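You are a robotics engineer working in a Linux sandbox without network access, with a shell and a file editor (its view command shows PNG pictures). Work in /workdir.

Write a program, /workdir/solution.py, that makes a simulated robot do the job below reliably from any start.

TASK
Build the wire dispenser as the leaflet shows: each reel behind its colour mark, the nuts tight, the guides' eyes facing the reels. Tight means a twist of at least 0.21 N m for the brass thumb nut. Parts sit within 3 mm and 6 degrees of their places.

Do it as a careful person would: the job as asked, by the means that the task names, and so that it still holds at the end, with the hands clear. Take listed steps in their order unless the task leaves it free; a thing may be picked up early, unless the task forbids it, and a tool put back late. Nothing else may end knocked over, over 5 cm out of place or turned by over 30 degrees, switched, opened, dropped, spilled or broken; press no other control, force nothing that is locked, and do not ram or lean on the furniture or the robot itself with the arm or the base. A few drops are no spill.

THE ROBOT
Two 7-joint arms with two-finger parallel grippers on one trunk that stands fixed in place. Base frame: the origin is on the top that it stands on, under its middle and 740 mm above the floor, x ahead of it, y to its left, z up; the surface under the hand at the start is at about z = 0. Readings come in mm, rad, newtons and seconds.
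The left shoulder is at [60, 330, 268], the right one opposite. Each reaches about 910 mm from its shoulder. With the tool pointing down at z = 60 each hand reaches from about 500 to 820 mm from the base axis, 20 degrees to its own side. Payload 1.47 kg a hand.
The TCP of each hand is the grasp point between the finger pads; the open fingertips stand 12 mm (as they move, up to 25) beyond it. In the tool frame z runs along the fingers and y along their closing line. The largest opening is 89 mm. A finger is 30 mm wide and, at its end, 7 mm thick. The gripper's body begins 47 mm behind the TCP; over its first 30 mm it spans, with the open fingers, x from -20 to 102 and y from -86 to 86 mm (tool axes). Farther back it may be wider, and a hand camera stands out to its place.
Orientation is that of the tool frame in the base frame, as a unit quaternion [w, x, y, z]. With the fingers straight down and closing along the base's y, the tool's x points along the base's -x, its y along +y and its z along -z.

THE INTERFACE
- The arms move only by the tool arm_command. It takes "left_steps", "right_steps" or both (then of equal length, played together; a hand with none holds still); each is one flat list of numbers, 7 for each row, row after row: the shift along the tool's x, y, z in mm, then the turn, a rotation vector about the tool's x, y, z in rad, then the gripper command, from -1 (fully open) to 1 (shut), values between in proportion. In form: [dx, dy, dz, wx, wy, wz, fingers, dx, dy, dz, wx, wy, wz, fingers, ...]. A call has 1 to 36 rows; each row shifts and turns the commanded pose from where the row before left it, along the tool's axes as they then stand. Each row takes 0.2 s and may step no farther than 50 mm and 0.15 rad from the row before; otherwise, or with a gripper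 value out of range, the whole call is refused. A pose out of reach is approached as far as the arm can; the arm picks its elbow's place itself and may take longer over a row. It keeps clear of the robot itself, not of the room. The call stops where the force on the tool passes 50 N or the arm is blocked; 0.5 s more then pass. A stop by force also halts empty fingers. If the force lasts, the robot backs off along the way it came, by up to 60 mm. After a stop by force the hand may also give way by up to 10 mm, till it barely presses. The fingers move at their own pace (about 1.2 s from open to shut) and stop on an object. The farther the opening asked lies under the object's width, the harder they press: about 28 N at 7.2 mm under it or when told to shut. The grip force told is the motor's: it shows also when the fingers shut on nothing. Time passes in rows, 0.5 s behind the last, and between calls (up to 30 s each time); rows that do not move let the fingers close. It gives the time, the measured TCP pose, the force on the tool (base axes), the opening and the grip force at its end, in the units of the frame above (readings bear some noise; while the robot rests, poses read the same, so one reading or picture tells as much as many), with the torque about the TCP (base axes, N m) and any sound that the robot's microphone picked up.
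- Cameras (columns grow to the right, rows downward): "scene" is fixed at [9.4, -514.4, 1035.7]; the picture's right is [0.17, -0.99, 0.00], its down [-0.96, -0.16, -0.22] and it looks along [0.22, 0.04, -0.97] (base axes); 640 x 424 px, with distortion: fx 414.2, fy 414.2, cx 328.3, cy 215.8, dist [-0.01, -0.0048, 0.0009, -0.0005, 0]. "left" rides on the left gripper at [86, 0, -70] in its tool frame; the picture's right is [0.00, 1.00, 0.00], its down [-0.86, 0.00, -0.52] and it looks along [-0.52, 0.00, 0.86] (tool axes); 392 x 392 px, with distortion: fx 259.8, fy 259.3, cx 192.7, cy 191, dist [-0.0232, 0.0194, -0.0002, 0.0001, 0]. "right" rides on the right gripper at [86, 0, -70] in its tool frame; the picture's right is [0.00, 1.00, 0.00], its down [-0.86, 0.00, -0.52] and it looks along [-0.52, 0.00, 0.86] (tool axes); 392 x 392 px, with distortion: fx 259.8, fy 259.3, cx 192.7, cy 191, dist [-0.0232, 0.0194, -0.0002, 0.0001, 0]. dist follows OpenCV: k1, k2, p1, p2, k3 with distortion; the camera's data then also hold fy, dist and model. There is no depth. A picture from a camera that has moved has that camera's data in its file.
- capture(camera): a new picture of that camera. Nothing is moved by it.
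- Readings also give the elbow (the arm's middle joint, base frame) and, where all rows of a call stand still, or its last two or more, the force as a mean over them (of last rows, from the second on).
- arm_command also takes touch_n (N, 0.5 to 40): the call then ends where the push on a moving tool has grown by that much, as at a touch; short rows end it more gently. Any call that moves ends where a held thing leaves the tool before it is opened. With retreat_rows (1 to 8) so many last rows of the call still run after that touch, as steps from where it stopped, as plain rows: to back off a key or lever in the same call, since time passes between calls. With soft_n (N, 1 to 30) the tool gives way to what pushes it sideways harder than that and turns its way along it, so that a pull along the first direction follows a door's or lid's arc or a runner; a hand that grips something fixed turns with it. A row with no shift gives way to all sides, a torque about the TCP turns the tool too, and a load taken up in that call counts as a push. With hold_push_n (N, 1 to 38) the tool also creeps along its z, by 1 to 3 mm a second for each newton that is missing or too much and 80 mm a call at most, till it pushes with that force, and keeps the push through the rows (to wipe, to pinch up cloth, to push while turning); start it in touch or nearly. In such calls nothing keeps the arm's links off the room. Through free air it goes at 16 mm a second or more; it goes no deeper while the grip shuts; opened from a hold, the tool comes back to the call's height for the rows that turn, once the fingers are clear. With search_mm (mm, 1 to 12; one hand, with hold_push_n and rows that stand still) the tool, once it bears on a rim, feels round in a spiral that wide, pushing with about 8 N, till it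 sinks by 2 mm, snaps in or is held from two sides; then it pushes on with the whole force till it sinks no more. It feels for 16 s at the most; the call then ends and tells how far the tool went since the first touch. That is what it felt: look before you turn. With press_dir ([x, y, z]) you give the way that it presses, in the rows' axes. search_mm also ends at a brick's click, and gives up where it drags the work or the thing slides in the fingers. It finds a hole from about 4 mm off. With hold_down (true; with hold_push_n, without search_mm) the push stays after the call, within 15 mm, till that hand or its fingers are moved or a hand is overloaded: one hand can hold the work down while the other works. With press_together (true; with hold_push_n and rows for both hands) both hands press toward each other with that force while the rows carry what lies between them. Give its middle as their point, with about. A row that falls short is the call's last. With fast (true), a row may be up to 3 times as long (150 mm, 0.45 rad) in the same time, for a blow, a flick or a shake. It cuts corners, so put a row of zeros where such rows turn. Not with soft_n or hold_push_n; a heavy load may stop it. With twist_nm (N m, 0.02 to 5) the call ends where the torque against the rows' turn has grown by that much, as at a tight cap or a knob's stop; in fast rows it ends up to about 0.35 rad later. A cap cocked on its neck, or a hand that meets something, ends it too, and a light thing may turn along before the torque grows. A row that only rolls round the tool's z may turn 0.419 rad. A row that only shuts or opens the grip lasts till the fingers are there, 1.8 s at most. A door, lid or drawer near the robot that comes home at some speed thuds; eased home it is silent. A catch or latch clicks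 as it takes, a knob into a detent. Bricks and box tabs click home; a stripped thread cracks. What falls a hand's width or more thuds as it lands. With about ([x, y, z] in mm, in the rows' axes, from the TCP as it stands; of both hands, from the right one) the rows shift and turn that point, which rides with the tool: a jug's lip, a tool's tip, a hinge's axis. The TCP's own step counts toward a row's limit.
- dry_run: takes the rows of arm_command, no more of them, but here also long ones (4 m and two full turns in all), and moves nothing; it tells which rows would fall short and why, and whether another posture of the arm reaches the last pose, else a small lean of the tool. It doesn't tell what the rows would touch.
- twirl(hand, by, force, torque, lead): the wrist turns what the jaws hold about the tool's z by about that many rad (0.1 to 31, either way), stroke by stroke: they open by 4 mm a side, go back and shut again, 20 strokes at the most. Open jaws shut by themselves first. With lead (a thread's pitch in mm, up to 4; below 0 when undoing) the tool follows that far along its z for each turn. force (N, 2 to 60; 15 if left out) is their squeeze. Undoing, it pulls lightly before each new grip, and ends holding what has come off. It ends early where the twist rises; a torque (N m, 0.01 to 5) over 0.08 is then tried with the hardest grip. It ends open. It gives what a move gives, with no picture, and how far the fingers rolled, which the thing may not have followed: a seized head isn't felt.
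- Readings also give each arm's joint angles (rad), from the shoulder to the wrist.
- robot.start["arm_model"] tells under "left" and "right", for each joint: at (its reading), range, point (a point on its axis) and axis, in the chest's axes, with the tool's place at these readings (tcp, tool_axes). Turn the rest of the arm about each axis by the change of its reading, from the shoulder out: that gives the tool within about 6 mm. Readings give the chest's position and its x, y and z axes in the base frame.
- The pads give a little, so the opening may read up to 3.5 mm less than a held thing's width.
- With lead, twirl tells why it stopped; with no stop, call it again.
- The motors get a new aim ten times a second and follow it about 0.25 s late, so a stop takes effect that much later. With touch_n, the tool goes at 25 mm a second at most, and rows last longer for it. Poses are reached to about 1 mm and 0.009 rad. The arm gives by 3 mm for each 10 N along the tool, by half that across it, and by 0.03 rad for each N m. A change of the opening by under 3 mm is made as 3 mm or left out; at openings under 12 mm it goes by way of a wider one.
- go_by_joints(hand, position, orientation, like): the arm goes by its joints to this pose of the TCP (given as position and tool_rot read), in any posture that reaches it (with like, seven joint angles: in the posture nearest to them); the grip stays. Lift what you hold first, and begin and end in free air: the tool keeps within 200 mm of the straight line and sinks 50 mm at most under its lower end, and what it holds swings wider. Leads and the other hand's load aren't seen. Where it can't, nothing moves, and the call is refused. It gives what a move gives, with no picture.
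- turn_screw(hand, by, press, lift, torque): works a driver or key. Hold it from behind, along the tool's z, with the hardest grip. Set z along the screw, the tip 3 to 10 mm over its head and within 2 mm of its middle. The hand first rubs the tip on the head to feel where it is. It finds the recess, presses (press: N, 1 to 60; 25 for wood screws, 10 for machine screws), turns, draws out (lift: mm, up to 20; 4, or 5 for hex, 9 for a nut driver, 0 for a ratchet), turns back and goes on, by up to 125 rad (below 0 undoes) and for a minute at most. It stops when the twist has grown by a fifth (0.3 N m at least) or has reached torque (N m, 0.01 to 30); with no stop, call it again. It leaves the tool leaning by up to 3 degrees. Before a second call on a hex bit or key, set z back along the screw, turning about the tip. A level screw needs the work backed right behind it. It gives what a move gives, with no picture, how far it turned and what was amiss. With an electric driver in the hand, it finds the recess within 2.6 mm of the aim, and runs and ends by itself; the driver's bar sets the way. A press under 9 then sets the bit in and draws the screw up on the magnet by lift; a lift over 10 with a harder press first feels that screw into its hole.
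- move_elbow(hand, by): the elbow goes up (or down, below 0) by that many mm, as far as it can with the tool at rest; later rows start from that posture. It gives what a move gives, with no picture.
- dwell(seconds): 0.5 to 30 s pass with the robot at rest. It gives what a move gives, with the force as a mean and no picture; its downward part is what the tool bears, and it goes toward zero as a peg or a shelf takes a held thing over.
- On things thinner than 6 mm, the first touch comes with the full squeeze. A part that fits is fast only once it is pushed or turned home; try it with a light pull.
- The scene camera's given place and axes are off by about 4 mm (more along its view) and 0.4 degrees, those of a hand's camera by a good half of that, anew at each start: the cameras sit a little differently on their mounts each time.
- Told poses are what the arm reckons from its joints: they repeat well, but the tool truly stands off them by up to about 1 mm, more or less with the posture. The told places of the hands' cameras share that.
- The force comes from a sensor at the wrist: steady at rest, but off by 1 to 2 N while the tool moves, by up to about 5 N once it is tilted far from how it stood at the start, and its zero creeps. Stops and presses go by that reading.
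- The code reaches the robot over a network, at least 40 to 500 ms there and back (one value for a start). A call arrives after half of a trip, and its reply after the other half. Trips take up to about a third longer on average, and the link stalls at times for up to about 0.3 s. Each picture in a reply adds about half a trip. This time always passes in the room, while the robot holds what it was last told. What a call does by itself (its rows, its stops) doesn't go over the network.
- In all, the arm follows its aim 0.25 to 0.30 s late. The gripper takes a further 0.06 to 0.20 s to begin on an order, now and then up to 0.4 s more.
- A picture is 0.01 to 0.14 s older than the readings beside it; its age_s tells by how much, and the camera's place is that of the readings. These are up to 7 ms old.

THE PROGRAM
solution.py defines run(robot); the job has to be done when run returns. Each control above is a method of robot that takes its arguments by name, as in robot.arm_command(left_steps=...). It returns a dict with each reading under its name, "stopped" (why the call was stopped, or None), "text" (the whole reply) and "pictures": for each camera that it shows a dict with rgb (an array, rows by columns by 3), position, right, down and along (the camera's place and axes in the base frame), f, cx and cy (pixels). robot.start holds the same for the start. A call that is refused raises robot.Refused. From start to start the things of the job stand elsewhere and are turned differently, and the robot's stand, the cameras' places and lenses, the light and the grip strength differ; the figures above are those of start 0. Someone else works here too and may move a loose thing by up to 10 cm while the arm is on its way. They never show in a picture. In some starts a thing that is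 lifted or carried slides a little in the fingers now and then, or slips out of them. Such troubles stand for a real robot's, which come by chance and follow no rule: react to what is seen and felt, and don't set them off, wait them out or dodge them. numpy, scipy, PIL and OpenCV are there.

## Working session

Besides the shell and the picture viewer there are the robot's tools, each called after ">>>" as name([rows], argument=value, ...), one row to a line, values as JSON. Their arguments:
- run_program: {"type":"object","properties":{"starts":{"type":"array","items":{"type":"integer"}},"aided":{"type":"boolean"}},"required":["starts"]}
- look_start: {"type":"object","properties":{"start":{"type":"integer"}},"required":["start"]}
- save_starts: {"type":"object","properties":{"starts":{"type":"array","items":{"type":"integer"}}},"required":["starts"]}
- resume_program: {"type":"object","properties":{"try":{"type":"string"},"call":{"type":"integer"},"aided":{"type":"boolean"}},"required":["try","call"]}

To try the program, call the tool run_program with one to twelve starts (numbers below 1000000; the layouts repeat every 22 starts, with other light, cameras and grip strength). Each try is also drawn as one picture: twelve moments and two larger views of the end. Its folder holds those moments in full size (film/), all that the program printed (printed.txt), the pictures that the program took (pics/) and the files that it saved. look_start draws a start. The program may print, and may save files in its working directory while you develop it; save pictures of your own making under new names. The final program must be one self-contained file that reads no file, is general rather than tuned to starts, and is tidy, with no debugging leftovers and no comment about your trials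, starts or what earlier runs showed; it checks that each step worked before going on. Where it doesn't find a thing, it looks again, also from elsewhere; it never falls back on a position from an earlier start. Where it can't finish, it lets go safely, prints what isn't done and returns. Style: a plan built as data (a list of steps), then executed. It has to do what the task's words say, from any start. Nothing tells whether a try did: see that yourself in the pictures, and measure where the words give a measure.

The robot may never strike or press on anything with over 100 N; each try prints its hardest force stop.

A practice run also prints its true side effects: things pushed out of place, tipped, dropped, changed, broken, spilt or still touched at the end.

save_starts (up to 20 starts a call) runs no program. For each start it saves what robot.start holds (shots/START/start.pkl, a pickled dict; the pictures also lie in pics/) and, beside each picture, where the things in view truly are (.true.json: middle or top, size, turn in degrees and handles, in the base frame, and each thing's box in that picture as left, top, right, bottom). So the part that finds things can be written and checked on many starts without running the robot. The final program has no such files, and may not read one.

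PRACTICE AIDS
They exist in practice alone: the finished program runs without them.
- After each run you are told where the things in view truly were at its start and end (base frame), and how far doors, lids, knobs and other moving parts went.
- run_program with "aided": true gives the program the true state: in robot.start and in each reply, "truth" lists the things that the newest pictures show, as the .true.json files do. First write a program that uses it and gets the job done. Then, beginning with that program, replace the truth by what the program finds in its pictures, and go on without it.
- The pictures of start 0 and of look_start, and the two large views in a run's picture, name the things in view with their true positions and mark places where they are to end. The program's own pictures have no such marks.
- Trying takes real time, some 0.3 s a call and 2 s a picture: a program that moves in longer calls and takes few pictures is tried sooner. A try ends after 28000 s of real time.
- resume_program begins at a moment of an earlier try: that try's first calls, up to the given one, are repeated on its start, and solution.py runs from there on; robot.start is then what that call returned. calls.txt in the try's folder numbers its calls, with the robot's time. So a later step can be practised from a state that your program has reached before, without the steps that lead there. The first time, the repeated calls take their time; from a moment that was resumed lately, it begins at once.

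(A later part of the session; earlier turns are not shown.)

```bash
cd /workdir; for k in 1 2 3 5 6 7 8 9 10 20; do echo "=== $k"; grep -E "SLID|TILTED|MOVED|GONE|TROUBLE|REFUSED|no reach|dragged" runs/018_start$k/trace.txt | cut -c1-200; tail -n 2 runs/018_start$k/trace.txt | cut -c1-200; done
```

```text
=== 1
SLID brake hub [-0.7 -0.7  5. ] tilt 2 w 40.3 11
TROUBLE the fingers did not close on the white wire reel
GONE white wire reel [ 186. -274.    0.]
TROUBLE the white wire reel is not where it was
dragged 0 28 [28.3  2.9  0.3] [-13.6, -3.2, 4.8]
BASE MOVED Base(middle=array([ 223., -469.,    0.]), yaw=-84.0) Base(middle=array([ 238., -464.,    0.]), yaw=-91.0)
dragged 0 6 [ 9.  -0.7  0.2] [-11.1, -0.8, 4.9]
BASE MOVED Base(middle=array([ 238., -464.,    0.]), yaw=-91.0) Base(middle=array([ 242., -463.,    0.]), yaw=-93.0)
first wire guide left -0.5016031520269593 [ 0.3 -0.7 -0.5]
seated wire guide (np.float64(0.8591434361135494), 0)
=== 2
TROUBLE the fingers met something on their way to the white wire reel
GONE white wire reel [ 204. -266.    0.]
TROUBLE the white wire reel is not where it was
no reach [  92.1 -234.5  165.    75.    24. ] [1.258, -0.988, -1.19, 2.457, 2.22, -1.337, -0.265]
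felt [-0.5 -2.8 -0.6] stopped in row 3 (right hand): it sank and bears again, or is held from two sides; the commanded pose is now the measured one [-0.8, -2.8, -0.1]
seated wire guide (np.float64(0.6165913151132312), 0)
=== 3
dragged 0 34 [36.3 -0.   0.6] [-15.2, -2.8, 6.5]
BASE MOVED Base(middle=array([ 219., -444.,    0.]), yaw=-88.0) Base(middle=array([ 239., -438.,    0.]), yaw=-98.0)
first wire guide left -0.4992280674815106 [-0.   0.4 -0.5]
seated wire guide (np.float64(0.5974370002050576), 0)
=== 5
dragged 0 27 [29.6 -0.4 -0.7] [-10.6, -1.0, 4.3]
BASE MOVED Base(middle=array([ 223., -453.,    0.]), yaw=-89.0) Base(middle=array([ 239., -450.,    0.]), yaw=-97.0)
first wire guide left -0.39994288371779874 [ 0.5 -0.2 -0.4]
seated wire guide (np.float64(0.6813547560913301), 0)
=== 6
TROUBLE the fingers did not close on the blue wire reel
GONE blue wire reel [ 126. -167.    0.]
TROUBLE the blue wire reel is not where it was
TROUBLE the arm was stopped on its way
   call 201 arm_command heard: thud | stopped in row 12 (right hand): the held thing left the tool; the commanded pose is now the measured one
TROUBLE the arm was stopped on its way
=== 7
dragged 0 51 [50.6  4.4 -0.5] [-10.5, -5.6, 1.6]
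BASE MOVED Base(middle=array([ 208., -446.,    0.]), yaw=-84.0) Base(middle=array([ 236., -435.,    0.]), yaw=-98.0)
felt [ 1.7  0.9 -0.2] stopped in row 3 (right hand): it sank and bears again, or is held from two sides; the commanded pose is now the measured one [1.4, 1.2, 0.1]
seated wire guide (np.float64(0.9777827276087486), 0)
=== 8
dragged 0 48 [47.4 11.4 -0.8] [-13.5, -6.7, 7.0]
BASE MOVED Base(middle=array([ 221., -446.,    0.]), yaw=-77.0) Base(middle=array([ 246., -434.,    0.]), yaw=-90.0)
dragged 0 6 [9.4 0.2 0.2] [-10.6, 0.2, 5.5]
BASE MOVED Base(middle=array([ 246., -434.,    0.]), yaw=-90.0) Base(middle=array([ 250., -433.,    0.]), yaw=-92.0)
first wire guide left -0.40021453745600866 [ 0.4  0.  -0.4]
seated wire guide (np.float64(0.606755621896332), 0)
=== 9
TROUBLE the fingers did not close on the yellow wire reel
GONE yellow wire reel [ 352. -241.    0.]
TROUBLE the yellow wire reel is not where it was
TROUBLE the arm was stopped on its way
   call 149 arm_command heard: thud | stopped in row 4 (right hand): the held thing left the tool; the commanded pose is now the measured one
TROUBLE the arm was stopped on its way
=== 10
no reach [ 169.7 -265.6  165.   345.    12. ] [0.374, -0.532, -0.878, 2.346, 2.712, -1.19, -0.965]
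first wire guide left -0.7000000000000028 [-0.2 -0.4 -0.7]
seated wire guide (np.float64(0.5974370002050576), 0)
=== 20
GONE yellow wire reel [ 309. -186.    0.]
TROUBLE the yellow wire reel is not where it was
no reach [211. -32. 165. 210.   0.] [1.429, -1.103, -0.956, 2.712, 2.314, -1.384, 0.59]
no reach [211. -32. 165. 225.   0.] [1.429, -1.103, -0.956, 2.712, 2.314, -1.384, 0.59]
no reach [211. -32. 165. 240.   0.] [1.429, -1.103, -0.956, 2.712, 2.314, -1.384, 0.59]
dragged 1 32 [29.5 -1.2 -1. ] [-22.3, 1.5, 9.3]
BASE MOVED Base(middle=array([ 215., -371.,    0.]), yaw=-93.0) Base(middle=array([ 243., -371.,    0.]), yaw=-96.0)
SLID wire guide [ 0.1 -0.1  9. ] tilt 1 w 10.7 82
first wire guide left -0.3994841495963328 [ 0.1 -0.1 -0.4]
seated wire guide (np.float64(0.580674588488513), 0)
```

```bash
cd /workdir; cat dev/w0_head.py dev/w1_geo.py dev/w2_things.py
```

```text
"""Builds the wire dispenser with the right arm and its hand camera.

Lengths are in mm and angles in degrees, in the robot's base frame. A pose of the hand is
[x, y, z, azimuth, lean]: the TCP, the way the camera's side of the hand points, and how far
the wrist leans toward that side.
"""
import functools
import math
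from dataclasses import dataclass

import cv2
import numpy as np
from scipy import ndimage
from scipy.spatial.transform import Rotation

UP = np.array([0.0, 0.0, 1.0])


class Trouble(Exception):
    """An action did not work; the step that it belongs to may be tried again."""


# ---------------------------------------------------------------- geometry

def rotation(vector):
    return Rotation.from_rotvec(vector).as_matrix()


def turned(degrees):
    return rotation(UP * math.radians(degrees))


def unit(v):
    return v / np.linalg.norm(v, axis=-1, keepdims=True)


def heading(degrees):
    return np.array([math.cos(math.radians(degrees)), math.sin(math.radians(degrees)), 0.0])


def bearing(v):
    return math.degrees(math.atan2(v[1], v[0]))


def wrap(degrees, period=360):
    return (degrees + period / 2) % period - period / 2


def apart(a, b):
    """Distance as seen from above."""
    return math.hypot(a[0] - b[0], a[1] - b[1])


def tool_axes(azimuth, lean=0.0):
    return turned(azimuth) @ np.diag([1.0, -1.0, -1.0]) @ rotation([0, -math.radians(lean), 0])


def raised(pose, z):
    return np.r_[pose[:2], z, pose[3:]]


def slab(start, step, half):
    """Where along start + t * step a coordinate enters and leaves -half..half."""
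    step = np.where(np.abs(step) < 1e-9, 1e-9, step)
    a, b = (-half - start) / step, (half - start) / step
    return np.minimum(a, b), np.maximum(a, b)


def outside(over):
    """Signed distance from a solid, given how far a point lies beyond each pair of its faces."""
    return np.linalg.norm(np.maximum(over, 0), axis=-1) + np.minimum(over.max(-1), 0)


class Box:
    def __init__(self, middle, axes, half):
        self.middle, self.axes, self.half = np.asarray(middle, float), axes, np.asarray(half, float)
        self.reach = np.linalg.norm(self.half)

    def hides(self, eye, points):
        enter, leave = slab((eye - self.middle) @ self.axes, (points - eye) @ self.axes, self.half)
        enter, leave = enter.max(-1), leave.min(-1)
        return (enter < leave) & (leave > 0) & (enter < 0.998)

    def distance(self, points):
        return outside(np.abs((points - self.middle) @ self.axes) - self.half)

    def surface(self, spacing):
        ticks = [np.linspace(-h, h, math.ceil(2 * h / spacing) + 1) for h in self.half]
        grid = np.stack(np.meshgrid(*ticks), -1).reshape(-1, 3)
        return self.middle + grid[(np.abs(grid) > self.half - 1e-6).any(1)] @ self.axes.T


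class Cylinder:
    def __init__(self, foot, axis, radius, height):
        self.axis, self.radius, self.half = np.asarray(axis, float), radius, height / 2
        self.middle = np.asarray(foot, float) + self.axis * self.half
        self.reach = math.hypot(radius, self.half)

    def split(self, vectors):
        along = vectors @ self.axis
        return along, vectors - np.multiply.outer(along, self.axis)

    def hides(self, eye, points):
        (start_z, start), (step_z, step) = self.split(eye - self.middle), self.split(points - eye)
        a = np.maximum((step * step).sum(-1), 1e-9)
        nearest = -(step @ start) / a
        room = nearest ** 2 - (start @ start - self.radius ** 2) / a
        enter, leave = slab(start_z, step_z, self.half)
        root = np.sqrt(np.maximum(room, 0))
        enter, leave = np.maximum(enter, nearest - root), np.minimum(leave, nearest + root)
        return (room > 0) & (enter < leave) & (leave > 0) & (enter < 0.998)

    def distance(self, points):
        along, across = self.split(points - self.middle)
        return outside(np.stack([np.abs(along) - self.half, np.linalg.norm(across, axis=-1) - self.radius], -1))


def clearance(points, solids, enough=25.0):
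    """The least distance between the points and the solids, or enough where it is more."""
    least = enough
    for solid in solids:
        near = points[np.linalg.norm(points - solid.middle, axis=1) < solid.reach + least]
        if len(near):
            least = min(least, solid.distance(near).min())
    return least


# ---------------------------------------------------------------- the kit

PLATE_TOP, SPINDLE_TOP, SOCKET_TOP = 12.0, 91.0, 24.3
LANES = (-88.0, 0.0, 88.0)                      # along the base; each has a spindle, a mark and a socket
SPINDLE_ROW, MARK_ROW, SOCKET_ROW = 28.0, -19.0, -46.0
THREAD_PITCH = 1.25


@dataclass(frozen=True)
class Kind:
    """A sort of part, standing as it does in the dispenser; heights count from its foot."""
    name: str
    colour: str
    tiers: tuple        # (radius, bottom, top) of the cylinders that it is made of
    bore: float         # radius
    width: float        # between the fingers
    tips: float         # how far down the fingertips go to take it
    seat: float         # height of its foot in the dispenser


REEL_TIERS = ((28, 0, 3), (25, 3, 43), (28, 43, 46))
BRAKE = Kind('brake hub', 'black', ((21, 0, 10), (7.25, 10, 18)), 4.25, 42, 2, 12)
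REELS = {colour: Kind(colour + ' wire reel', colour, REEL_TIERS, 7.5, 56, 18, 22)
         for colour in ('yellow', 'white', 'blue')}
CLAMP = Kind('clamp hub', 'red', ((7.25, 0, 8), (17, 8, 18)), 4.25, 34, 9, 60)
NUT = Kind('brass thumb nut', 'brass', ((7.25, 0, 4), (15, 4, 14)), 4.25, 30, 4, 78)
GUIDE = Kind('wire guide', 'white', ((8, 0, 33), (11, 33, 53)), 0, 11, 32, 12)


@dataclass(eq=False)
class Part:
    """Where a part is. Its z axis runs up from its foot; a guide's eye looks along its y axis."""
    kind: Kind
    foot: np.ndarray
    axes: np.ndarray

    def world(self, points):
        return self.foot + np.asarray(points, float) @ self.axes.T

    @property
    def middle(self):
        return self.world(UP * self.kind.tiers[-1][2] / 2)

    def solids(self):
        if self.kind is GUIDE:
            return [Box(self.world([0, 0, 17]), self.axes, [5.5, 5.5, 17]),
                    Cylinder(self.world([0, -5.5, 43]), self.axes[:, 1], 10, 11)]
        return [Cylinder(self.world(UP * bottom), self.axes[:, 2], radius, top - bottom)
                for radius, bottom, top in self.kind.tiers]

    def moved(self, shift, axes):
        return Part(self.kind, shift + axes @ self.foot, axes @ self.axes)


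@dataclass
class Base:
    """The dispenser's base: x runs along the lanes' row, y from the sockets to the spindles."""
    middle: np.ndarray
    yaw: float

    @property
    def axes(self):
        return turned(self.yaw)

    def world(self, points):
        return self.middle + np.asarray(points, float) @ self.axes.T

    def seat(self, kind, lane):
        """A part of this kind in its place."""
        return Part(kind, self.world([LANES[lane], SOCKET_ROW if kind is GUIDE else SPINDLE_ROW, kind.seat]), self.axes)

    def solids(self):
        solids = [Box(self.world([0, 0, 5.5]), self.axes, [125, 60, 5.5])]
        for u in LANES:
            solids.append(Cylinder(self.world([u, SPINDLE_ROW, PLATE_TOP]), UP, 4.5, SPINDLE_TOP - PLATE_TOP))
            solids.append(Box(self.world([u, SOCKET_ROW, 18]), self.axes, [10.5, 10.5, 6]))
        return solids


class Bench:
    """What is known of the things on the table."""

    def __init__(self):
        self.base = None
        self.marks = []         # each lane's colour
        self.loose = []         # parts that wait to be taken
        self.fitted = []        # (kind, lane) of the parts in the dispenser
        self.fixtures = []      # solids of the guides' rack and the leaflet

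    def solids(self, but=None):
        parts = [part for part in self.loose if part is not but] + [self.base.seat(*at) for at in self.fitted]
        return self.base.solids() + self.fixtures + [solid for part in parts for solid in part.solids()]
```

```bash
cd /workdir; cat dev/w3_arm.py
```

```text
# ---------------------------------------------------------------- the arm

OPEN = 88.8
CRUISE = 165.0          # height of the TCP at which any held part passes over the dispenser
COLUMN_ROOM = 72.0      # the robot keeps its hand this far from the axis of its column
INNER_RADIUS = 215.0    # nearer to the column than about this, the wrist has to be turned over
POSTURES = [[-0.46, -0.9, -0.32, 2.7, -0.26, 1.32, 1.84],       # joint angles from the usual posture ...
            [-0.7, -0.6, -0.3, 2.8, 0.2, 0.2, 1.4],
            [-0.4, -0.72, -0.4, 2.75, 2.4, -0.35, -0.7],
            [0.37, -0.52, -0.88, 2.34, 2.72, -1.19, -0.98]]     # ... to that with the wrist turned over


def fingertip(opening):
    """How far the fingertips stand beyond the TCP: they swing on 55 mm links."""
    return math.sqrt(55.0 ** 2 - (opening / 2 - 8.9) ** 2) - 30.0


def span(x, y, z):
    """A box in the tool's frame from its three ranges."""
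    low, high = np.array([x, y, z], float).T
    return Box((low + high) / 2, np.eye(3), np.abs(high - low) / 2)


def finger_boxes(opening):
    half, tip = opening / 2, fingertip(opening)
    return [span((-16, 16), (side * half, side * min(half + thick, 86)), (tip - back, tip - front))
            for side in (-1, 1) for thick, front, back in ((7.5, 0, 12), (14, 12, 45), (30, 45, 60), (50, 60, 95))]


@functools.lru_cache(maxsize=None)
def hand_points(opening):
    """Points all over the fingers, the gripper's body, its camera and the wrist, in the tool's frame."""
    bulk = [span((-38, 38), (-53, 53), (-160, -90)), span((-57, -28), (-19, 19), (-122, -82)),
            span((75, 110), (-16, 16), (-100, -60)), span((38, 85), (-8, 8), (-128, -88)),
            span((-42, 42), (-42, 42), (-300, -160))]
    near = finger_boxes(opening) + [span((-28, 28), (-53, 53), (-90, -47))]
    return np.vstack([box.surface(6) for box in near] + [box.surface(15) for box in bulk])


def hand_at(pose, opening):
    return pose[:3] + hand_points(round(opening)) @ tool_axes(*pose[3:]).T


class Arm:
    """The right arm. It keeps track of the commanded pose, since rows are steps from there."""

    def __init__(self, robot):
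        self.robot, self.reading = robot, robot.start
        self.column = np.array(robot.start['arm_model']['right']['point'][0]) * [1, 1, 0]
        self.fingers = -1.0
        self.aim = self.position, self.axes

    @property
    def position(self):
        return np.array(self.reading['right_position'], float)

    @property
    def axes(self):
        return Rotation.from_quat(np.roll(self.reading['right_tool_rot'], -1)).as_matrix()

    @property
    def pose(self):
        axes = self.axes
        return np.r_[self.position, bearing(axes[:, 1]) + 90, -math.degrees(math.asin(axes[2, 0]))]

    @property
    def opening(self):
        return self.reading['right_grip_width']

    @property
    def flipped(self):
        return self.reading['right_joint angles'][5] < 0

    def radius(self, point):
        return apart(point, self.column)

    def rows(self, poses, step, turn=0.14):
        """Rows from the commanded pose through the given ones, and a last one at rest."""
        rows, (place, axes) = [], self.aim
        for pose in poses:
            shift = pose[:3] - place
            twist = Rotation.from_matrix(axes.T @ tool_axes(*pose[3:])).as_rotvec()
            count = max(1, math.ceil(max(np.linalg.norm(shift) / step, np.linalg.norm(twist) / turn)))
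            for _ in range(count):
                rows.append([*(shift @ axes / count), *(twist / count), self.fingers])
                axes = axes @ rotation(twist / count)
            place = pose[:3]
        return rows + [[0.0] * 6 + [self.fingers]]

    def command(self, rows, **options):
        """Plays rows; True where they all ran."""
        for first in range(0, len(rows), 36):
            steps = np.ravel(rows[first:first + 36]).tolist()
            self.reading = self.robot.arm_command(right_steps=steps, **options)
            if self.reading['stopped'] or 'out of reach' in self.reading['text']:
                return False
        return True

    def move(self, *poses, step=45.0, **options):
        """Goes through the poses in straight lines; True where it got to the last."""
        arrived = self.command(self.rows(poses, step), **options)
        goal = poses[-1][:3].copy(), tool_axes(*poses[-1][3:])
        if arrived:
            self.aim = goal
        elif np.allclose(goal[1], self.aim[1], atol=1e-3) and 'as far along' in str(self.reading['stopped']):
            self.aim = self.position, goal[1]
        else:
            self.aim = self.position, self.axes
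        return arrived

    def settle(self, pose):
        """Goes to a near pose and takes out what the readings show it to be off by."""
        self.move(pose)
        for _ in range(2):
            if np.linalg.norm(self.position - pose[:3]) > 0.7:
                self.aim = self.position, self.aim[1]
                self.move(pose)

    def reaches(self, poses):
        steps = np.ravel(self.rows(poses, step=200.0, turn=0.6)).tolist()
        return 'fall short' not in self.robot.dry_run(right_steps=steps)['text']

    def grip(self, opening):
        self.fingers = float(np.clip(1 - 2 * opening / OPEN, -1, 1))
        self.command([[0.0] * 6 + [self.fingers]])

    def rise(self, z=CRUISE):
        """Straight up, where the hand is lower than z."""
        place, axes = self.aim
        if place[2] < z - 2:
            self.move(np.r_[place[:2], z, self.pose[3:]])

    def feel_in(self, force, search):
        """Presses down, feeling round for the hole, till the held part sinks no more."""
        self.command([[0.0] * 6 + [self.fingers]] * 3, hold_push_n=force, search_mm=search,
                     press_dir=(-UP @ self.aim[1]).tolist())
        self.aim = self.position, self.axes

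    def twirl(self, **options):
        self.reading = self.robot.twirl(hand='right', **options)
        self.aim = self.position, self.axes
        self.fingers = float(np.clip(1 - 2 * self.opening / OPEN, -1, 1))

    def swing_to(self, pose):
        """The turn about the column and the hand's own turn that lead to a pose, and the last joint's angle there."""
        swing = wrap(bearing(pose[:3] - self.column) - bearing(self.position - self.column))
        now = math.degrees(self.reading['right_joint angles'][6])
        then = wrap(now - (pose[3] - self.pose[3] - swing))
        return swing, swing + now - then, then

    def route(self, pose):
        """Poses that lead round the column to a pose at cruising height or above."""
        start = self.pose
        swing, turn, _ = self.swing_to(pose)
        radii = self.radius(start), self.radius(pose)
        count = math.ceil(max(apart(start, pose) / 45, abs(start[2] - pose[2]) / 45, abs(turn) / 24, 0.1))
        poses = []
        for share in np.arange(1, count) / count:
            bulge = min(1.0, 4 * share * (1 - share) * abs(turn) / 60)
            radius = radii[0] + share * (radii[1] - radii[0])
            radius += bulge * (max(radius, INNER_RADIUS) - radius)
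            place = self.column + radius * heading(bearing(start[:3] - self.column) + share * swing)
            z, lean = start[[2, 4]] + share * (pose[[2, 4]] - start[[2, 4]])
            poses.append(np.r_[place[:2], z, start[3] + share * turn, lean])
        return poses + [pose]

    def tool_at(self, angles):
        """The TCP and the tool's axes at these joint angles."""
        model = self.robot.start['arm_model']['right']
        place, axes = np.array(model['tcp'], float), np.array(model['tool_axes'], float).T
        for point, axis, angle in reversed(list(zip(model['point'], model['axis'], np.subtract(angles, model['at'])))):
            turn = rotation(unit(np.array(axis, float)) * angle)
            place, axes = point + turn @ (place - point), turn @ axes
        chest = np.array(self.reading['chest axes'], float).T
        return self.reading['chest position'] + chest @ place, chest @ axes

    def take_posture(self, flipped):
        """Goes to a free place beside the column and there turns the wrist over, or back."""
        postures = POSTURES if flipped else POSTURES[::-1]
        home = self.tool_at(POSTURES[0])[0]
        self.rise()
        self.move(*self.route(np.r_[home, self.pose[3] + self.swing_to(np.r_[home, 0])[0], 0]))
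        for angles in postures[-1:] if flipped == self.flipped else postures:
            place, axes = self.tool_at(angles)
            turn = Rotation.from_matrix(axes)
            try:
                self.reading = self.robot.go_by_joints(hand='right', position=place.tolist(), like=angles,
                                                       orientation=np.roll(turn.as_quat(), 1).tolist())
                self.aim = place, turn.as_matrix()
            except self.robot.Refused as refusal:
                trace('REFUSED', angles, refusal)

    def must_flip(self, point):
        """Whether the elbow cannot fold far enough to bring the TCP there in the usual posture."""
        return self.radius(point) < INNER_RADIUS - 0.4 * max(0.0, point[2] - 65)

    def postures(self, flipped):
        """Brings the arm into one posture after another, the one asked for first; None asks for neither."""
        if flipped in (None, self.flipped):
            yield
        for posture in (bool(flipped), not flipped):
            self.take_posture(posture)
            yield

    def travel(self, pose, then=()):
        """Goes to a pose in free air from which the poses in then are in reach; False where they are not."""
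        self.rise()
        route = self.route(pose)
        if not self.reaches(route + list(then)):
            trace('no reach', pose, self.reading['right_joint angles'])
            return False
        if not self.move(*route):
            raise Trouble('the arm was stopped on its way')
        return True

    def park_other(self):
        """Moves the left hand out of the way, to its own side."""
        goal = np.array([330.0, 230.0, 380.0])
        axes = Rotation.from_quat(np.roll(self.reading['left_tool_rot'], -1)).as_matrix()
        shift = (goal - self.reading['left_position']) @ axes
        count = math.ceil(np.linalg.norm(shift) / 45) + 1
        self.reading = self.robot.arm_command(left_steps=[*(shift / count).tolist(), 0.0, 0.0, 0.0, -1.0] * count)
```

```bash
cd /workdir; cat dev/w7_job.py dev/x_truth.py
```

```text
# ---------------------------------------------------------------- the job

GAP = 8.0               # between each open finger and a part
SOCKET_RADIUS = 141.0   # a guide can be put into a socket this far from the column
TORQUE = 0.34           # N m, on a nut


def grasps(part):
    """Poses that take a standing part, with the lowest corner of the fingertips at its kind's height."""
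    kind = part.kind
    azimuths = bearing(part.axes[:, 0]) + np.array([0, 180]) if kind is GUIDE else np.arange(0, 360, 15)
    for lean in (0, 12, 24):
        corner = min(9.0, lean / 2)
        anchor = part.foot + UP * (kind.tips + (15 - corner) * math.sin(math.radians(lean)))
        for azimuth in azimuths:
            yield np.r_[anchor - tool_axes(azimuth, lean) @ [corner, 0, fingertip(kind.width)], azimuth, lean]


def holding(held, foot, azimuth):
    """The pose that stands a held part upright with its foot there."""
    lean = math.degrees(math.atan2(-held.axes[0, 2], -held.axes[2, 2]))
    return np.r_[foot - tool_axes(azimuth, lean) @ held.foot, azimuth, lean]


class Job:
    def __init__(self, robot):
        self.arm, self.bench = Arm(robot), Bench()
        self.eyes = Eyes(self.arm, self.bench)
        self.held = None        # the part in the fingers, in the tool's frame

    def room(self, pose, opening, solids):
        """How far the hand stays from the solids, the table and the arm's column."""
        points = hand_at(pose, opening)
        column = np.linalg.norm(points[:, :2] - self.arm.column[:2], axis=1).min() - COLUMN_ROOM
        return min(clearance(points, solids, 10.0), column + 2, 10.0 if points[:, 2].min() > 0 else -1.0)

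    def go_over(self, poses, opening, solids, flipped=None):
        """Goes above the best of the poses that the arm can come straight down to, and returns that pose."""
        def cost(entry):
            room, pose = entry
            _, turn, joint = self.arm.swing_to(pose)
            return 0.3 * abs(pose[4]) - room + max(0, abs(joint) - 115) / 10 + abs(turn) / 90

        roomy = [(room, pose) for pose in poses if (room := self.room(pose, opening, solids)) > 1.5]
        if roomy:
            for _ in self.arm.postures(self.arm.must_flip(roomy[0][1]) or flipped):
                for _, pose in sorted(roomy, key=cost)[:3]:
                    if self.arm.travel(raised(pose, CRUISE), [pose]):
                        return pose
        raise Trouble('no room for the hand')

    def survey(self):
        self.arm.park_other()
        self.arm.take_posture(False)
        self.eyes.survey()

    def choose(self, kind):
        """The loose part of a kind that has most room round it."""
        def crowding(part):
            return -clearance(part.middle[None], self.bench.solids(but=part), 60.0)

        for again in (False, True):
            if again:
                self.eyes.survey()
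            parts = [part for part in self.bench.loose if part.kind is kind]
            if parts:
                return min(parts, key=crowding)
        raise Trouble('no %s is to be seen' % kind.name)

    def take(self, part, flipped):
        arm, opening = self.arm, part.kind.width + 2 * GAP
        arm.grip(OPEN)
        for _ in range(4):
            planned = part.foot.copy()
            pose = self.go_over(grasps(part), opening, self.bench.solids(but=part), flipped)
            if not self.eyes.find_again(part):
                self.eyes.survey()
                raise Trouble('the %s is not where it was' % part.kind.name)
            if apart(planned, part.foot) < 4:
                break
        pose = min(grasps(part), key=lambda other: abs(wrap(other[3] - pose[3])) + abs(other[4] - pose[4]))
        arm.grip(opening)
        arm.settle(raised(pose, pose[2] + 55))
        if not arm.move(pose, touch_n=6):
            arm.rise()
            raise Trouble('the fingers met something on their way to the %s' % part.kind.name)
        arm.settle(pose)
        arm.grip(0)
        if abs(arm.opening - part.kind.width + 1) > 3.5:
            arm.grip(opening)
            arm.rise()
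            raise Trouble('the fingers did not close on the %s' % part.kind.name)
        self.bench.loose.remove(part)
        self.held = part.moved(-arm.position @ arm.axes, arm.axes.T)
        self.held.foot[1] = 0
        arm.move(raised(pose, pose[2] + 20), step=10)
        arm.rise()
        self.check_held()

    def check_held(self):
        """Sees how the part now lies in the fingers."""
        kind = self.held.kind
        if self.arm.opening < kind.width - 6 or not self.eyes.find_held(self.held):
            self.held = None
            self.arm.grip(OPEN)
            self.eyes.survey()
            raise Trouble('the %s has slipped out of the fingers' % kind.name)

    def put_in(self, lane):
        """Lowers the held part over its spindle, or into its socket, and lets go."""
        arm, bench, kind = self.arm, self.bench, self.held.kind
        opening = kind.width + 2 * GAP
        entry = SOCKET_TOP if kind is GUIDE else SPINDLE_TOP
        azimuths = bench.base.yaw + (np.array([0, 180]) if kind is GUIDE else np.arange(0, 360, 15))

        def at(height, azimuth):
            return holding(self.held, raised(bench.base.seat(kind, lane).foot, height), azimuth)

        goal = SPINDLE_TOP - 6 if kind is NUT else kind.seat
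        palm = hand_at(at(goal, 0), 60)[np.abs(hand_points(60)[:, 1]) < 10, 2].min()
        goal += 0 if kind is GUIDE else max(0, SPINDLE_TOP + 4 - palm)
        solids = [solid for solid in bench.solids() if kind is GUIDE or apart(solid.middle, bench.base.seat(kind, lane).foot) > 1]
        azimuth = self.go_over([at(goal, azimuth) for azimuth in azimuths], opening, solids)[3]
        turn = azimuth - bench.base.yaw
        for height in (entry + 22, entry + 4):
            self.check_held()
            self.eyes.find_base(self.held)
            azimuth = bench.base.yaw + turn
            arm.settle(at(height, azimuth))
        self.check_held()
        arm.settle(at(entry + 3, azimuth))
        low = at(goal, azimuth)
        arm.move(raised(low, low[2] - (0 if goal > kind.seat and kind is not NUT else 2)), touch_n=5)
        trace('first', kind.name, 'left', arm.position[2] - low[2], arm.position - low[:3])
        for _ in range(3):
            if arm.position[2] - low[2] < 2:
                break
            if kind is BRAKE:
                arm.rise(low[2] + 80)
            arm.feel_in(7, 4)
            trace('felt', arm.position - low[:3], arm.reading['stopped'], arm.reading.get('the right tool went since the first touch'))
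        if arm.position[2] - low[2] >= 2:
            raise Trouble('the %s does not go in' % kind.name)
        height = (arm.position + arm.axes @ self.held.foot)[2]
        arm.grip(opening)
        self.held = None
        bench.fitted.append((kind, lane))
        return height

    def mount(self, kind, lane):
        self.take(self.choose(kind), self.arm.must_flip(self.bench.base.seat(kind, lane).foot) or None)
        self.put_in(lane)
        self.arm.rise()
        if not self.eyes.is_seated(kind, lane):
            raise Trouble('the %s is not in its place' % kind.name)

    def mount_reel(self, lane):
        self.mount(REELS[self.bench.marks[lane]], lane)

    def mount_nut(self, lane):
        arm = self.arm
        self.take(self.choose(NUT), False)
        height = self.put_in(lane)
        foot = self.bench.base.seat(NUT, lane).foot
        for _ in range(6):
            arm.settle(np.r_[foot[:2], height + 6.5 + fingertip(NUT.width), arm.pose[3], 0])
            arm.twirl(by=15.0, force=15, lead=THREAD_PITCH, torque=TORQUE)
            height = max(NUT.seat, height - arm.reading['fingers rolled'] / (2 * math.pi) * THREAD_PITCH)
            trace('twirl', arm.reading['fingers rolled'], arm.reading['stopped'], height, arm.position - foot, arm.reading['right_joint angles'])
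            if arm.reading['stopped']:
                break
        pose = np.r_[foot[:2], height + 6.5 + fingertip(NUT.width), arm.pose[3], 0]
        pose[3] += math.degrees(arm.reading['right_joint angles'][6])
        arm.move(*arm.route(pose))
        arm.settle(pose)
        arm.grip(0)
        before = arm.pose[3]
        arm.command([[0, 0, 0, 0, 0, 0.02, 1]] * 15, twist_nm=0.3)
        arm.aim = arm.position, arm.axes
        trace('twist', arm.pose[3] - before, arm.reading['right_joint angles'], arm.reading['stopped'], arm.reading['right_ft_torque'])
        arm.grip(NUT.width + 2 * GAP)
        arm.rise()
        self.eyes.is_seated(NUT, lane)

    def make_room(self):
        """Slides the base, by a reel, till the hand can get to all sockets past the arm's column."""
        arm, bench = self.arm, self.bench
        for _ in range(4):
            sockets = [bench.base.seat(GUIDE, lane).foot for lane in range(3)]
            lane = int(np.argmin([arm.radius(socket) for socket in sockets]))
            if arm.radius(sockets[lane]) >= SOCKET_RADIUS:
                return
            way = bench.base.axes[:, 1]
            length = next(d for d in range(200) if arm.radius(sockets[lane] + d * way) > SOCKET_RADIUS + 5)
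            reel = bench.base.seat(REELS[bench.marks[lane]], lane)
            solids = [solid for solid in bench.solids() if apart(solid.middle, reel.foot) > 1]
            arm.grip(72)
            pose = self.go_over([np.r_[reel.foot[:2], 55, bench.base.yaw + turn, 0] for turn in (0, 15, -15, 180, 165, 195)], 72, solids)
            arm.move(pose, touch_n=6)
            arm.grip(0)
            arm.move(np.r_[pose[:3] + way * (length + 8), pose[3:]], step=3)
            trace('dragged', lane, length, arm.position - pose[:3], arm.reading['right_contact_force'])
            arm.settle(np.r_[arm.position[:2], pose[2:]])
            arm.grip(72)
            arm.rise()
            self.eyes.find_base(None)
            trace('base', bench.base)
        raise Trouble('the base does not slide')


PLAN = [('find the kit', Job.survey, ()),
        *[('brake hub %d' % (lane + 1), Job.mount, (BRAKE, lane)) for lane in range(3)],
        *[('reel %d' % (lane + 1), Job.mount_reel, (lane,)) for lane in range(3)],
        *[('clamp hub %d' % (lane + 1), Job.mount, (CLAMP, lane)) for lane in range(3)],
        ('room for the guides', Job.make_room, ()),
        *[('nut %d' % (lane + 1), Job.mount_nut, (lane,)) for lane in range(3)],
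        *[('guide %d' % (lane + 1), Job.mount, (GUIDE, lane)) for lane in range(3)]]


def run(robot):
    job = Job(Spy(robot))
    for name, action, arguments in PLAN:
        for attempt in range(3):
            try:
                trace('==', name, job.arm.reading['clock'])
                action(job, *arguments)
                break
            except Trouble as trouble:
                print('%s: %s' % (name, trouble))
                trace('TROUBLE', trouble)
                if job.held is not None: return
    print('done')

import pickle
np.set_printoptions(precision=1, suppress=True, linewidth=200)
_log = open('trace.txt', 'w')
def trace(*a): print(*a, file=_log, flush=True)
class Spy:
    def __init__(s, robot): s.robot, s.start, s.Refused, s.n = robot, robot.start, robot.Refused, 0
    def __getattr__(s, name):
        def call(**k):
            s.n += 1
            r = getattr(s.robot, name)(**k)
            odd = [l for l in r['text'].split('\n') if not l.startswith(('left', 'right_', 'chest', 'clock', 'truth', 'right joints', 'fingers rolled', 'strokes', 'the right tool went', 'every row'))]
            if odd and name != 'capture': trace('   call', s.n, name, ' | '.join(odd)[:170])
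            return r
        return call
KINDS = {k.name: k for k in (BRAKE, CLAMP, NUT, GUIDE, *REELS.values())}
class Eyes:
    def __init__(s, arm, bench): s.arm, s.bench, s.n, s.T = arm, bench, 0, arm.robot.start['truth']
    def snap(s, tag, **extra):
        r = s.arm.robot.capture(camera='right'); s.n += 1; s.T = r['truth']
        pickle.dump({'picture': r['pictures']['right'], 'reading': {k: v for k, v in s.arm.reading.items() if k not in ('pictures', 'truth')}, 'truth': r['truth'], 'fitted': [(k.name, l) for k, l in s.bench.fitted], **extra}, open('%03d_%s.pkl' % (s.n, tag), 'wb'))
        return s.T
    def part(s, t):
        k = KINDS[t['name']]
        return Part(k, np.array(t['centre']) - UP * k.tiers[-1][2] / 2, turned(t['yaw']))
    def setbase(s, T):
        for t in T:
            if t['name'] == 'dispenser base':
                b = Base(np.array(t['centre'][:2] + [0.]), t['yaw'])
                if s.bench.base and apart(b.middle, s.bench.base.middle) > 1.5: trace('BASE MOVED', s.bench.base, b)
                s.bench.base = b
    def survey(s):
        T = []
        if s.arm.flipped: s.arm.take_posture(False)
        for p in ((320, -640, 280), (340, -430, 280), (330, -180, 280)):
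            s.arm.travel(np.r_[p, 0, -15.]); T += [t for t in s.snap('survey') if not any(t['name'] == o['name'] and apart(t['centre'], o['centre']) < 3 for o in T)]
        s.setbase(T); b = s.bench; b.marks = ['yellow', 'white', 'blue']
        b.loose = [s.part(t) for t in T if t['name'] in KINDS and not any(k.name == t['name'] and np.linalg.norm(b.base.seat(k, l).middle - t['centre']) < 6 for k, l in b.fitted)]
        for t in T:
            if t['name'] in KINDS and t['tilt'] > 3: trace('TILTED', t)
        if not b.fixtures:
            g = np.mean([p.foot for p in b.loose if p.kind is GUIDE], 0); b.fixtures = [Box([g[0], g[1], 8], np.eye(3), [15, 75, 8])]
            for t in T:
                if t['name'] == 'leaflet' and t['centre'][1] < 0:
                    A = turned(t['yaw'] + 90); e = np.array(t['centre'][:2] + [0]) - A[:, 0] * 96.5; A = A @ rotation([0, np.radians(27), 0])
                    b.fixtures.append(Box(e + A @ [10, 0, 150], A, [10, 210, 150]))
    def find_again(s, part):
        T = [t for t in s.snap('pick', kind=part.kind.name, foot=part.foot) if t['name'] == part.kind.name and apart(t['centre'], part.foot) < 20]
        if not T: trace('GONE', part.kind.name, part.foot); return False
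        if apart(T[0]['centre'], part.foot) > 1.5 or T[0]['tilt'] > 3: trace('MOVED', part.kind.name, part.foot, T[0])
        p = s.part(T[0]); part.foot, part.axes = p.foot, p.axes
        return T[0]['tilt'] < 5
    def find_held(s, held):
        T = [t for t in s.snap('held', kind=held.kind.name, foot=held.foot, axes=held.axes) if t['name'] == held.kind.name and np.linalg.norm(t['centre'] - s.arm.position) < 60]
        if not T: return False
        d = (T[0]['centre'] - s.arm.position) @ s.arm.axes - held.middle
        if np.abs(d).max() > 2.2 or T[0]['tilt'] > 2: trace('SLID', held.kind.name, d, 'tilt', T[0]['tilt'], 'w', s.arm.opening, s.n)
        if np.abs(d).max() > 1.2: held.foot = held.foot + d
        return True
    def find_base(s, held): s.setbase(s.T if held else s.snap('base'))
    def is_seated(s, kind, lane):
        d = min((np.linalg.norm(s.bench.base.seat(kind, lane).middle - t['centre']), t['tilt']) for t in s.snap('seated', kind=kind.name, lane=lane) if t['name'] == kind.name)
        trace('seated', kind.name, d)
        return d[0] < 3
```

```bash
cd /workdir; cat dev/v_cam.py dev/v_edge.py tmp/geo2.py dev/off.py dev/show.py
```

```text
def rotation(vector):
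    return Rotation.from_rotvec(vector).as_matrix()


def unit(v):
    return v / np.linalg.norm(v, axis=-1, keepdims=True)


def heading(degrees):
    return np.array([math.cos(math.radians(degrees)), math.sin(math.radians(degrees)), 0.0])


def fingertip(opening):
    """How far the fingertips stand beyond the TCP: they swing on 55 mm links."""
    return math.sqrt(55.0 ** 2 - (opening / 2 - 8.9) ** 2) - 30.0


class View:
    """One picture of the hand camera, with the tool's pose and the camera's corrected place."""

    def __init__(self, picture, reading, mount):
        self.rgb = picture['rgb'].astype(np.float32)
        self.focal = np.array([picture['f'], picture.get('fy', picture['f'])], float)
        self.centre = np.array([picture['cx'], picture['cy']], float)
        self.dist = np.array(picture.get('dist', np.zeros(5)), float)
        left, _, right = np.linalg.svd(np.array([picture['right'], picture['down'], picture['along']], float))
        self.told_axes, self.told_place = left @ right, np.array(picture['position'], float)
        self.tcp = np.array(reading['right_position'], float)
        self.tool = Rotation.from_quat(np.roll(reading['right_tool_rot'], -1)).as_matrix()
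        self.opening = reading['right_grip_width']
        self.set_mount(mount)

    def set_mount(self, mount):
        """mount: the camera's shift (mm) and turn (mrad) against its told place, in its own axes."""
        self.place = self.told_place + mount[:3] @ self.told_axes
        self.axes = rotation(mount[3:] / 1000) @ self.told_axes

    def project(self, points):
        local = (np.asarray(points, float) - self.place) @ self.axes.T
        flat = np.clip(local[..., :2] / np.maximum(local[..., 2:], 1.0), -2, 2)
        x, y = flat[..., 0], flat[..., 1]
        k1, k2, p1, p2, k3 = self.dist
        r2 = x * x + y * y
        radial = 1 + r2 * (k1 + r2 * (k2 + r2 * k3))
        bent = np.stack([x * radial + 2 * p1 * x * y + p2 * (r2 + 2 * x * x),
                         y * radial + p1 * (r2 + 2 * y * y) + 2 * p2 * x * y], -1)
        return bent * self.focal + self.centre

    def sample(self, pixels, image=None):
        """Colours at pixels of any shape (..., 2)."""
        image = self.rgb if image is None else image
        flat = np.asarray(pixels, np.float32).reshape(-1, 2)
        side = int(math.ceil(math.sqrt(len(flat) + 1)))
        square = np.zeros((side * side, 2), np.float32)
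        square[:len(flat)] = flat
        colours = cv2.remap(image, square.reshape(side, side, 2), None, cv2.INTER_LINEAR,
                            borderMode=cv2.BORDER_REPLICATE)
        return colours.reshape(side * side, -1)[:len(flat)].reshape(np.shape(pixels)[:-1] + image.shape[2:])

    def fingers(self):
        """The hand's own fingers and knuckles, as solids that hide things."""
        half, tip = max(self.opening, 0) / 2, fingertip(self.opening)
        solids = []
        for side in (-1, 1):
            for x, y0, y1, z0, z1 in ((16.5, -1, 9, -42, 1.5), (16.5, 2, 17, -48, -18), (19, 0, 45, -75, -42)):
                middle = np.array([0, side * (half + (y0 + y1) / 2), tip + (z0 + z1) / 2])
                solids.append(Box(self.tcp + self.tool @ middle, self.tool, [x, (y1 - y0) / 2, (z1 - z0) / 2]))
        return solids

    def sees(self, points, solids=(), border=3):
        """Which points lie in the picture with neither a finger nor one of the solids before them."""
        pixels = self.project(points)
        seen = np.all((pixels > border) & (pixels < np.array(self.rgb.shape[1::-1]) - 1 - border), -1)
        for solid in [*self.fingers(), *solids]:
            seen &= ~solid.hides(self.place, points)
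        return seen


def slab(start, step, half):
    """Where along start + t * step a coordinate enters and leaves -half..half."""
    step = np.where(np.abs(step) < 1e-9, 1e-9, step)
    a, b = (-half - start) / step, (half - start) / step
    return np.minimum(a, b), np.maximum(a, b)


class Box:
    def __init__(self, middle, axes, half):
        self.middle, self.axes, self.half = np.asarray(middle, float), axes, np.asarray(half, float)

    def hides(self, eye, points):
        enter, leave = slab((eye - self.middle) @ self.axes, (points - eye) @ self.axes, self.half)
        enter, leave = enter.max(-1), leave.min(-1)
        return (enter < leave) & (leave > 0) & (enter < 0.998)

    def distance(self, points):
        over = np.abs((points - self.middle) @ self.axes) - self.half
        return np.linalg.norm(np.maximum(over, 0), axis=-1) + np.minimum(over.max(-1), 0)


class Cylinder:
    def __init__(self, foot, axis, radius, height):
        self.axis, self.radius, self.half = np.asarray(axis, float), radius, height / 2
        self.middle = np.asarray(foot, float) + self.axis * self.half

    def split(self, vectors):
        along = vectors @ self.axis
        return along, vectors - np.multiply.outer(along, self.axis)

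    def hides(self, eye, points):
        (start_z, start), (step_z, step) = self.split(eye - self.middle), self.split(points - eye)
        a = np.maximum((step * step).sum(-1), 1e-9)
        nearest = -(step @ start) / a
        room = nearest ** 2 - (start @ start - self.radius ** 2) / a
        enter, leave = slab(start_z, step_z, self.half)
        root = np.sqrt(np.maximum(room, 0))
        enter, leave = np.maximum(enter, nearest - root), np.minimum(leave, nearest + root)
        return (room > 0) & (enter < leave) & (leave > 0) & (enter < 0.998)

    def distance(self, points):
        along, across = self.split(points - self.middle)
        over = np.stack([np.abs(along) - self.half, np.linalg.norm(across, axis=-1) - self.radius], -1)
        return np.linalg.norm(np.maximum(over, 0), axis=-1) + np.minimum(over.max(-1), 0)
class Outline:
    """Points on a model's edges, in the model's own frame, with the way each edge runs.

    Each point has a number for its group of edges; the group's face lies to the left of the
    way it runs, as seen from the side that the face shows.
    """

    def __init__(self, groups):
        self.points = np.concatenate([points for points, _ in groups])
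        self.ways = np.concatenate([ways for _, ways in groups])
        self.groups = np.concatenate([np.full(len(points), k) for k, (points, _) in enumerate(groups)])


def rectangle(x, y, z, half_x, half_y, spacing):
    points, ways = [], []
    for (wx, wy), length, offset in (((1, 0), half_x, half_y), ((0, 1), half_y, half_x),
                                     ((-1, 0), half_x, half_y), ((0, -1), half_y, half_x)):
        for t in np.linspace(2 - length, length - 2, max(2, round(2 * length / spacing))):
            points.append([x + wx * t + wy * offset, y + wy * t - wx * offset, z])
            ways.append([wx, wy, 0.0])
    return np.array(points), np.array(ways)


def circle(radius, z, count):
    angle = np.linspace(0, 2 * np.pi, count, endpoint=False)
    cos, sin = np.cos(angle), np.sin(angle)
    return np.column_stack([radius * cos, radius * sin, z + 0 * cos]), np.column_stack([-sin, cos, 0 * cos])


def find_edges(view, points, ways, groups, reach):
    """Looks across each predicted edge, up to reach pixels, for the step from its face's colour to another.

    Returns the pixels found, the edges' normals there and which of them are clear steps.
    """
    pixels = view.project(points)
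    along = unit(view.project(points + 0.2 * ways) - pixels + 1e-9)
    normals = np.column_stack([-along[:, 1], along[:, 0]])
    offsets = np.arange(-reach - 2, reach + 2.01, 0.5)
    line = pixels[:, None] + normals[:, None] * offsets[None, :, None]
    profile = sum(view.sample(line + along[:, None] * t) for t in (-1, 0, 1)) / 3
    step = np.linalg.norm(profile[:, 6:-2] - profile[:, 2:-6], axis=-1)
    inner, offsets = profile[:, :-8], offsets[4:-4]
    score = np.sqrt(step) * np.exp(-0.5 * (offsets / (1.5 * reach)) ** 2)
    rows = np.arange(len(points))
    for group in np.unique(groups):
        members = groups == group
        face = np.median(inner[members, max(0, len(offsets) // 2 - int(reach))], axis=0)
        apart = np.linalg.norm(inner[members] - face, axis=-1) / (25 + 0.25 * np.linalg.norm(face))
        score[members] *= 1 / (1 + apart ** 2)
    peaks = (step[:, 1:-1] >= step[:, :-2]) & (step[:, 1:-1] >= step[:, 2:])
    best = np.argmax(score[:, 1:-1] * peaks, axis=1) + 1
    before, top, after = step[rows, best - 1], step[rows, best], step[rows, best + 1]
    shift = np.clip(0.25 * (before - after) / np.minimum(before - 2 * top + after, -1e-6), -0.25, 0.25)
    clear = peaks[rows, best - 1] & (top > 7)
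    return pixels + normals * (offsets[best] + shift)[:, None], normals, clear


def solve(residuals, start, prior, scale):
    """Robust Gauss-Newton: residuals(x) in pixels, prior(x) in standard deviations."""
    x = np.array(start, float)
    steps = 1e-3 * np.eye(len(x))
    for _ in range(6):
        r, p = residuals(x), prior(x)
        weight = 1 / np.sqrt(1 + (r / scale) ** 2)
        slope = np.column_stack([np.r_[(residuals(x + s) - r) * weight, prior(x + s) - p] / 1e-3 for s in steps])
        change = np.linalg.solve(slope.T @ slope + 1e-6 * np.eye(len(x)), -slope.T @ np.r_[r * weight, p])
        x += change
        if np.abs(change).max() < 0.01:
            break
    return x
import os; os.environ['MODS']='v_head v_cam v_edge'
exec(open('dev/off.py').read())
o0=Outline([rectangle(u*88,-18.9,12,20.05,7.03,2.5)for u in(-1,0,1)]+[rectangle(u*88,-46,24.3,6.05,6.05,2.0) for u in(-1,0,1)]+[rectangle(0,0,11,124.6,59.55,6.01)])
def world(P,b): return P@rotation([0,0,np.radians(b[2])]).T+[b[0],b[1],0]
def solids(b):
    R=rotation([0,0,np.radians(b[2])])
    return [Cylinder(world(np.array([u,28,11.]),b),[0,0,1],6,82) for u in(-88,0,88)]+[Box(world(np.array([u,-46,17.5]),b),R,[11.5,11.5,6.4]) for u in(-88,0,88)]
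res=[];ims=[]
for d in runs():
    V=[load(f'{d}/c{k}.pkl') for k in range(5)]
    t=[t for t in truth(d) if t['name']=='dispenser base'][0]; b0=np.array(t['centre'][:2]+[t['yaw']])
    x=np.r_[b0,np.zeros(6),np.zeros(30)]
    def setm(x):
        for k,v in enumerate(V): v.set_mount(x[3:9]+x[9+6*k:15+6*k])
    for it,reach in enumerate((7,4,2,2)):
        setm(x); obs=[]
        for v in V:
            P=world(o0.points,x[:3]); W=o0.ways@rotation([0,0,np.radians(x[2])]).T
            s=v.sees(P,solids(x[:3]),border=5); idx=np.nonzero(s)[0]
            px,n,ok=find_edges(v,P[s],W[s],o0.groups[s],reach); obs.append((idx[ok],px[ok],n[ok]))
        def r(x):
            setm(x); P=world(o0.points,x[:3])
            return np.concatenate([((v.project(P[i])-px)*n).sum(1) for v,(i,px,n) in zip(V,obs)])
        x=solve(r,x,lambda x:np.r_[x[3:9]/5,x[9:]/np.tile([1,1,1,3,3,3],5)],0.3*reach/2)
    setm(x); out=[]
    for u in(-88,0,88):
        g=np.array([u,28,4.])
        zs=np.arange(25,66,2.)
        def sil(v,g):
            c=world(np.array([g[0],g[1],0]),x[:3]); e=c-v.place; e[2]=0; n=np.cross(unit(e),[0,0,1])
            return np.concatenate([c+s*n*g[2]+np.outer(zs,[0,0,1]) for s in(1,-1)]), np.repeat([[0,0,1.],[0,0,-1]],len(zs),0)
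        for reach in(2.5,1.5):
            obs=[]
            for v in V:
                P,W=sil(v,g); s=v.sees(P,border=5)
                if s.sum()<5 or np.linalg.norm((P[0]-v.place)[:2])<30: continue
                px,n,ok=find_edges(v,P[s],W[s],np.repeat([0,1],len(zs))[s],reach); obs.append((v,np.nonzero(s)[0][ok],px[ok],n[ok]))
            g=solve(lambda g:np.concatenate([((v.project(sil(v,g)[0][i])-px)*n).sum(1) for v,i,px,n in obs]),g,lambda g:g*0,0.3)
        out.append(g)
    res.append(np.ravel(out)); print(d[-7:],x[:3]-b0,x[3:9],np.ravel(out))
print(np.median(res,0),np.std(res,0))
import sys,glob,pickle,os,re,time
from PIL import Image
for f in os.environ.get('MODS','v_head v_cam').split(): exec(open(f'/workdir/dev/{f}.py').read())
np.set_printoptions(precision=2,suppress=True,linewidth=200)
def load(f,mount=np.zeros(6),opening=88.8,start=None):
    r=pickle.load(open(f,'rb'))
    if 'reading' in r: 
        v=View(r['picture'],r['reading'],mount); v.rec=r; return v
    d=pickle.load(open(start or os.path.dirname(f)+'/start.pkl','rb'))
    v0=View(d['pictures']['right'],d,np.zeros(6))
    v=View(r['pictures']['right'],d,mount)
    v.tool=v.told_axes.T@v0.told_axes@v0.tool; v.tcp=v.told_place-v.tool@((v0.told_place-v0.tcp)@v0.tool); v.opening=opening; v.truth=r.get('truth')
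    return v
def runs(): return sorted(glob.glob('/workdir/runs/00[89]_start*'),key=lambda d:int(d.split('start')[1]))
def truth(d):
    T={}
    for f in glob.glob(d+'/*.pkl'):
        for t in pickle.load(open(f,'rb')).get('truth',[]): T[(t['name'],tuple(t['centre']))]=t
    return list(T.values())
def save(ims,cols,name='/workdir/tmp/a.png'):
    H=max(i.shape[0] for i in ims);W=max(i.shape[1] for i in ims)
    ims=[np.pad(np.clip(i,0,255).astype(np.uint8),((0,H-i.shape[0]),(0,W-i.shape[1]),(0,0))) for i in ims]
    while len(ims)%cols: ims.append(np.zeros_like(ims[0]))
    Image.fromarray(np.vstack([np.hstack(ims[i:i+cols]) for i in range(0,len(ims),cols)])).save(name)
import sys,pickle,cv2,numpy as np
from PIL import Image
# usage: show.py out scale cols files...
out,sc,cols=sys.argv[1],float(sys.argv[2]),int(sys.argv[3])
ims=[]
for f in sys.argv[4:]:
    if f.endswith('.pkl'):
        r=pickle.load(open(f,'rb')); 
        im=(list(r['pictures'].values())[0] if 'pictures' in r else r.get('picture',r))['rgb']
    else: im=np.array(Image.open(f).convert('RGB'))
    im=cv2.resize(im,None,fx=sc,fy=sc,interpolation=cv2.INTER_CUBIC if sc>1 else cv2.INTER_AREA)
    cv2.putText(im,f.split('/')[-1][:-4],(3,14),0,0.5,(255,0,255),1)
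    ims.append(im)
H=max(i.shape[0] for i in ims);W=max(i.shape[1] for i in ims)
ims=[np.pad(i,((0,H-i.shape[0]),(0,W-i.shape[1]),(0,0))) for i in ims]
while len(ims)%cols: ims.append(np.zeros_like(ims[0]))
Image.fromarray(np.vstack([np.hstack(ims[i:i+cols]) for i in range(0,len(ims),cols)])).save(out)
```

```bash
cd /workdir; ls runs/018_start6 | head -80; tail -n 14 runs/018_start6/trace.txt | cut -c1-220; echo; tail -n 14 runs/018_start9/trace.txt | cut -c1-220; tail -n 12 runs/018_start6/calls.txt | cut -c1-200;  tail -n 8 runs/018_start9/calls.txt | cut -c1-200
```

```text
001_survey.pkl
002_survey.pkl
003_survey.pkl
004_pick.pkl
005_held.pkl
006_held.pkl
007_held.pkl
008_held.pkl
009_seated.pkl
010_pick.pkl
011_held.pkl
012_held.pkl
013_held.pkl
014_held.pkl
015_seated.pkl
016_pick.pkl
017_held.pkl
018_held.pkl
019_held.pkl
020_held.pkl
021_seated.pkl
022_pick.pkl
023_held.pkl
024_held.pkl
025_held.pkl
026_held.pkl
027_seated.pkl
028_pick.pkl
029_held.pkl
030_held.pkl
031_held.pkl
032_held.pkl
033_seated.pkl
034_pick.pkl
035_pick.pkl
036_survey.pkl
037_survey.pkl
038_survey.pkl
039_pick.pkl
040_held.pkl
calls.txt
film
film.png
pics
printed.txt
solution.py
trace.txt
first yellow wire reel left 0.1002768302970054 [0.1 0.6 0.1]
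seated yellow wire reel (np.float64(0.7536802377626995), 0)
== reel 2 147.2
   call 151 arm_command stopped in row 3 (right hand): the force on the tool changed by as much as was asked; the commanded pose now lies on the row's line, as far along as the tool got
first white wire reel left 0.0009855197179788888 [-0.6  0.6  0. ]
seated white wire reel (np.float64(0.7347825853210022), 0)
== reel 3 185.8
TROUBLE the fingers did not close on the blue wire reel
== reel 3 204.7
GONE blue wire reel [ 126. -167.    0.]
TROUBLE the blue wire reel is not where it was
== reel 3 229.0
   call 201 arm_command heard: thud | stopped in row 12 (right hand): the held thing left the tool; the commanded pose is now the measured one
TROUBLE the arm was stopped on its way

== brake hub 2 57.6
first brake hub left -0.05180009400068286 [-0.1  0.  -0.1]
seated brake hub (np.float64(0.028485412369144612), 0)
== brake hub 3 90.7
first brake hub left 0.08762433675190096 [ 0.3 -0.2  0.1]
seated brake hub (np.float64(0.11671191837124077), 0)
== reel 1 125.2
TROUBLE the fingers did not close on the yellow wire reel
== reel 1 141.9
GONE yellow wire reel [ 352. -241.    0.]
TROUBLE the yellow wire reel is not where it was
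== reel 1 165.5
   call 149 arm_command heard: thud | stopped in row 4 (right hand): the held thing left the tool; the commanded pose is now the measured one
TROUBLE the arm was stopped on its way
190 233.9 s arm_command
191 235.1 s arm_command
192 236.1 s arm_command
193 237.1 s arm_command
194 240.1 s arm_command
195 241.1 s arm_command
196 243.0 s arm_command
197 244.2 s arm_command
198 245.6 s arm_command
199 245.7 s capture
200 245.9 s dry_run
201 249.0 s arm_command
142 191.6 s arm_command
143 192.6 s arm_command
144 194.6 s arm_command
145 195.8 s arm_command
146 197.2 s arm_command
147 197.3 s capture
148 197.5 s dry_run
149 199.1 s arm_command
```

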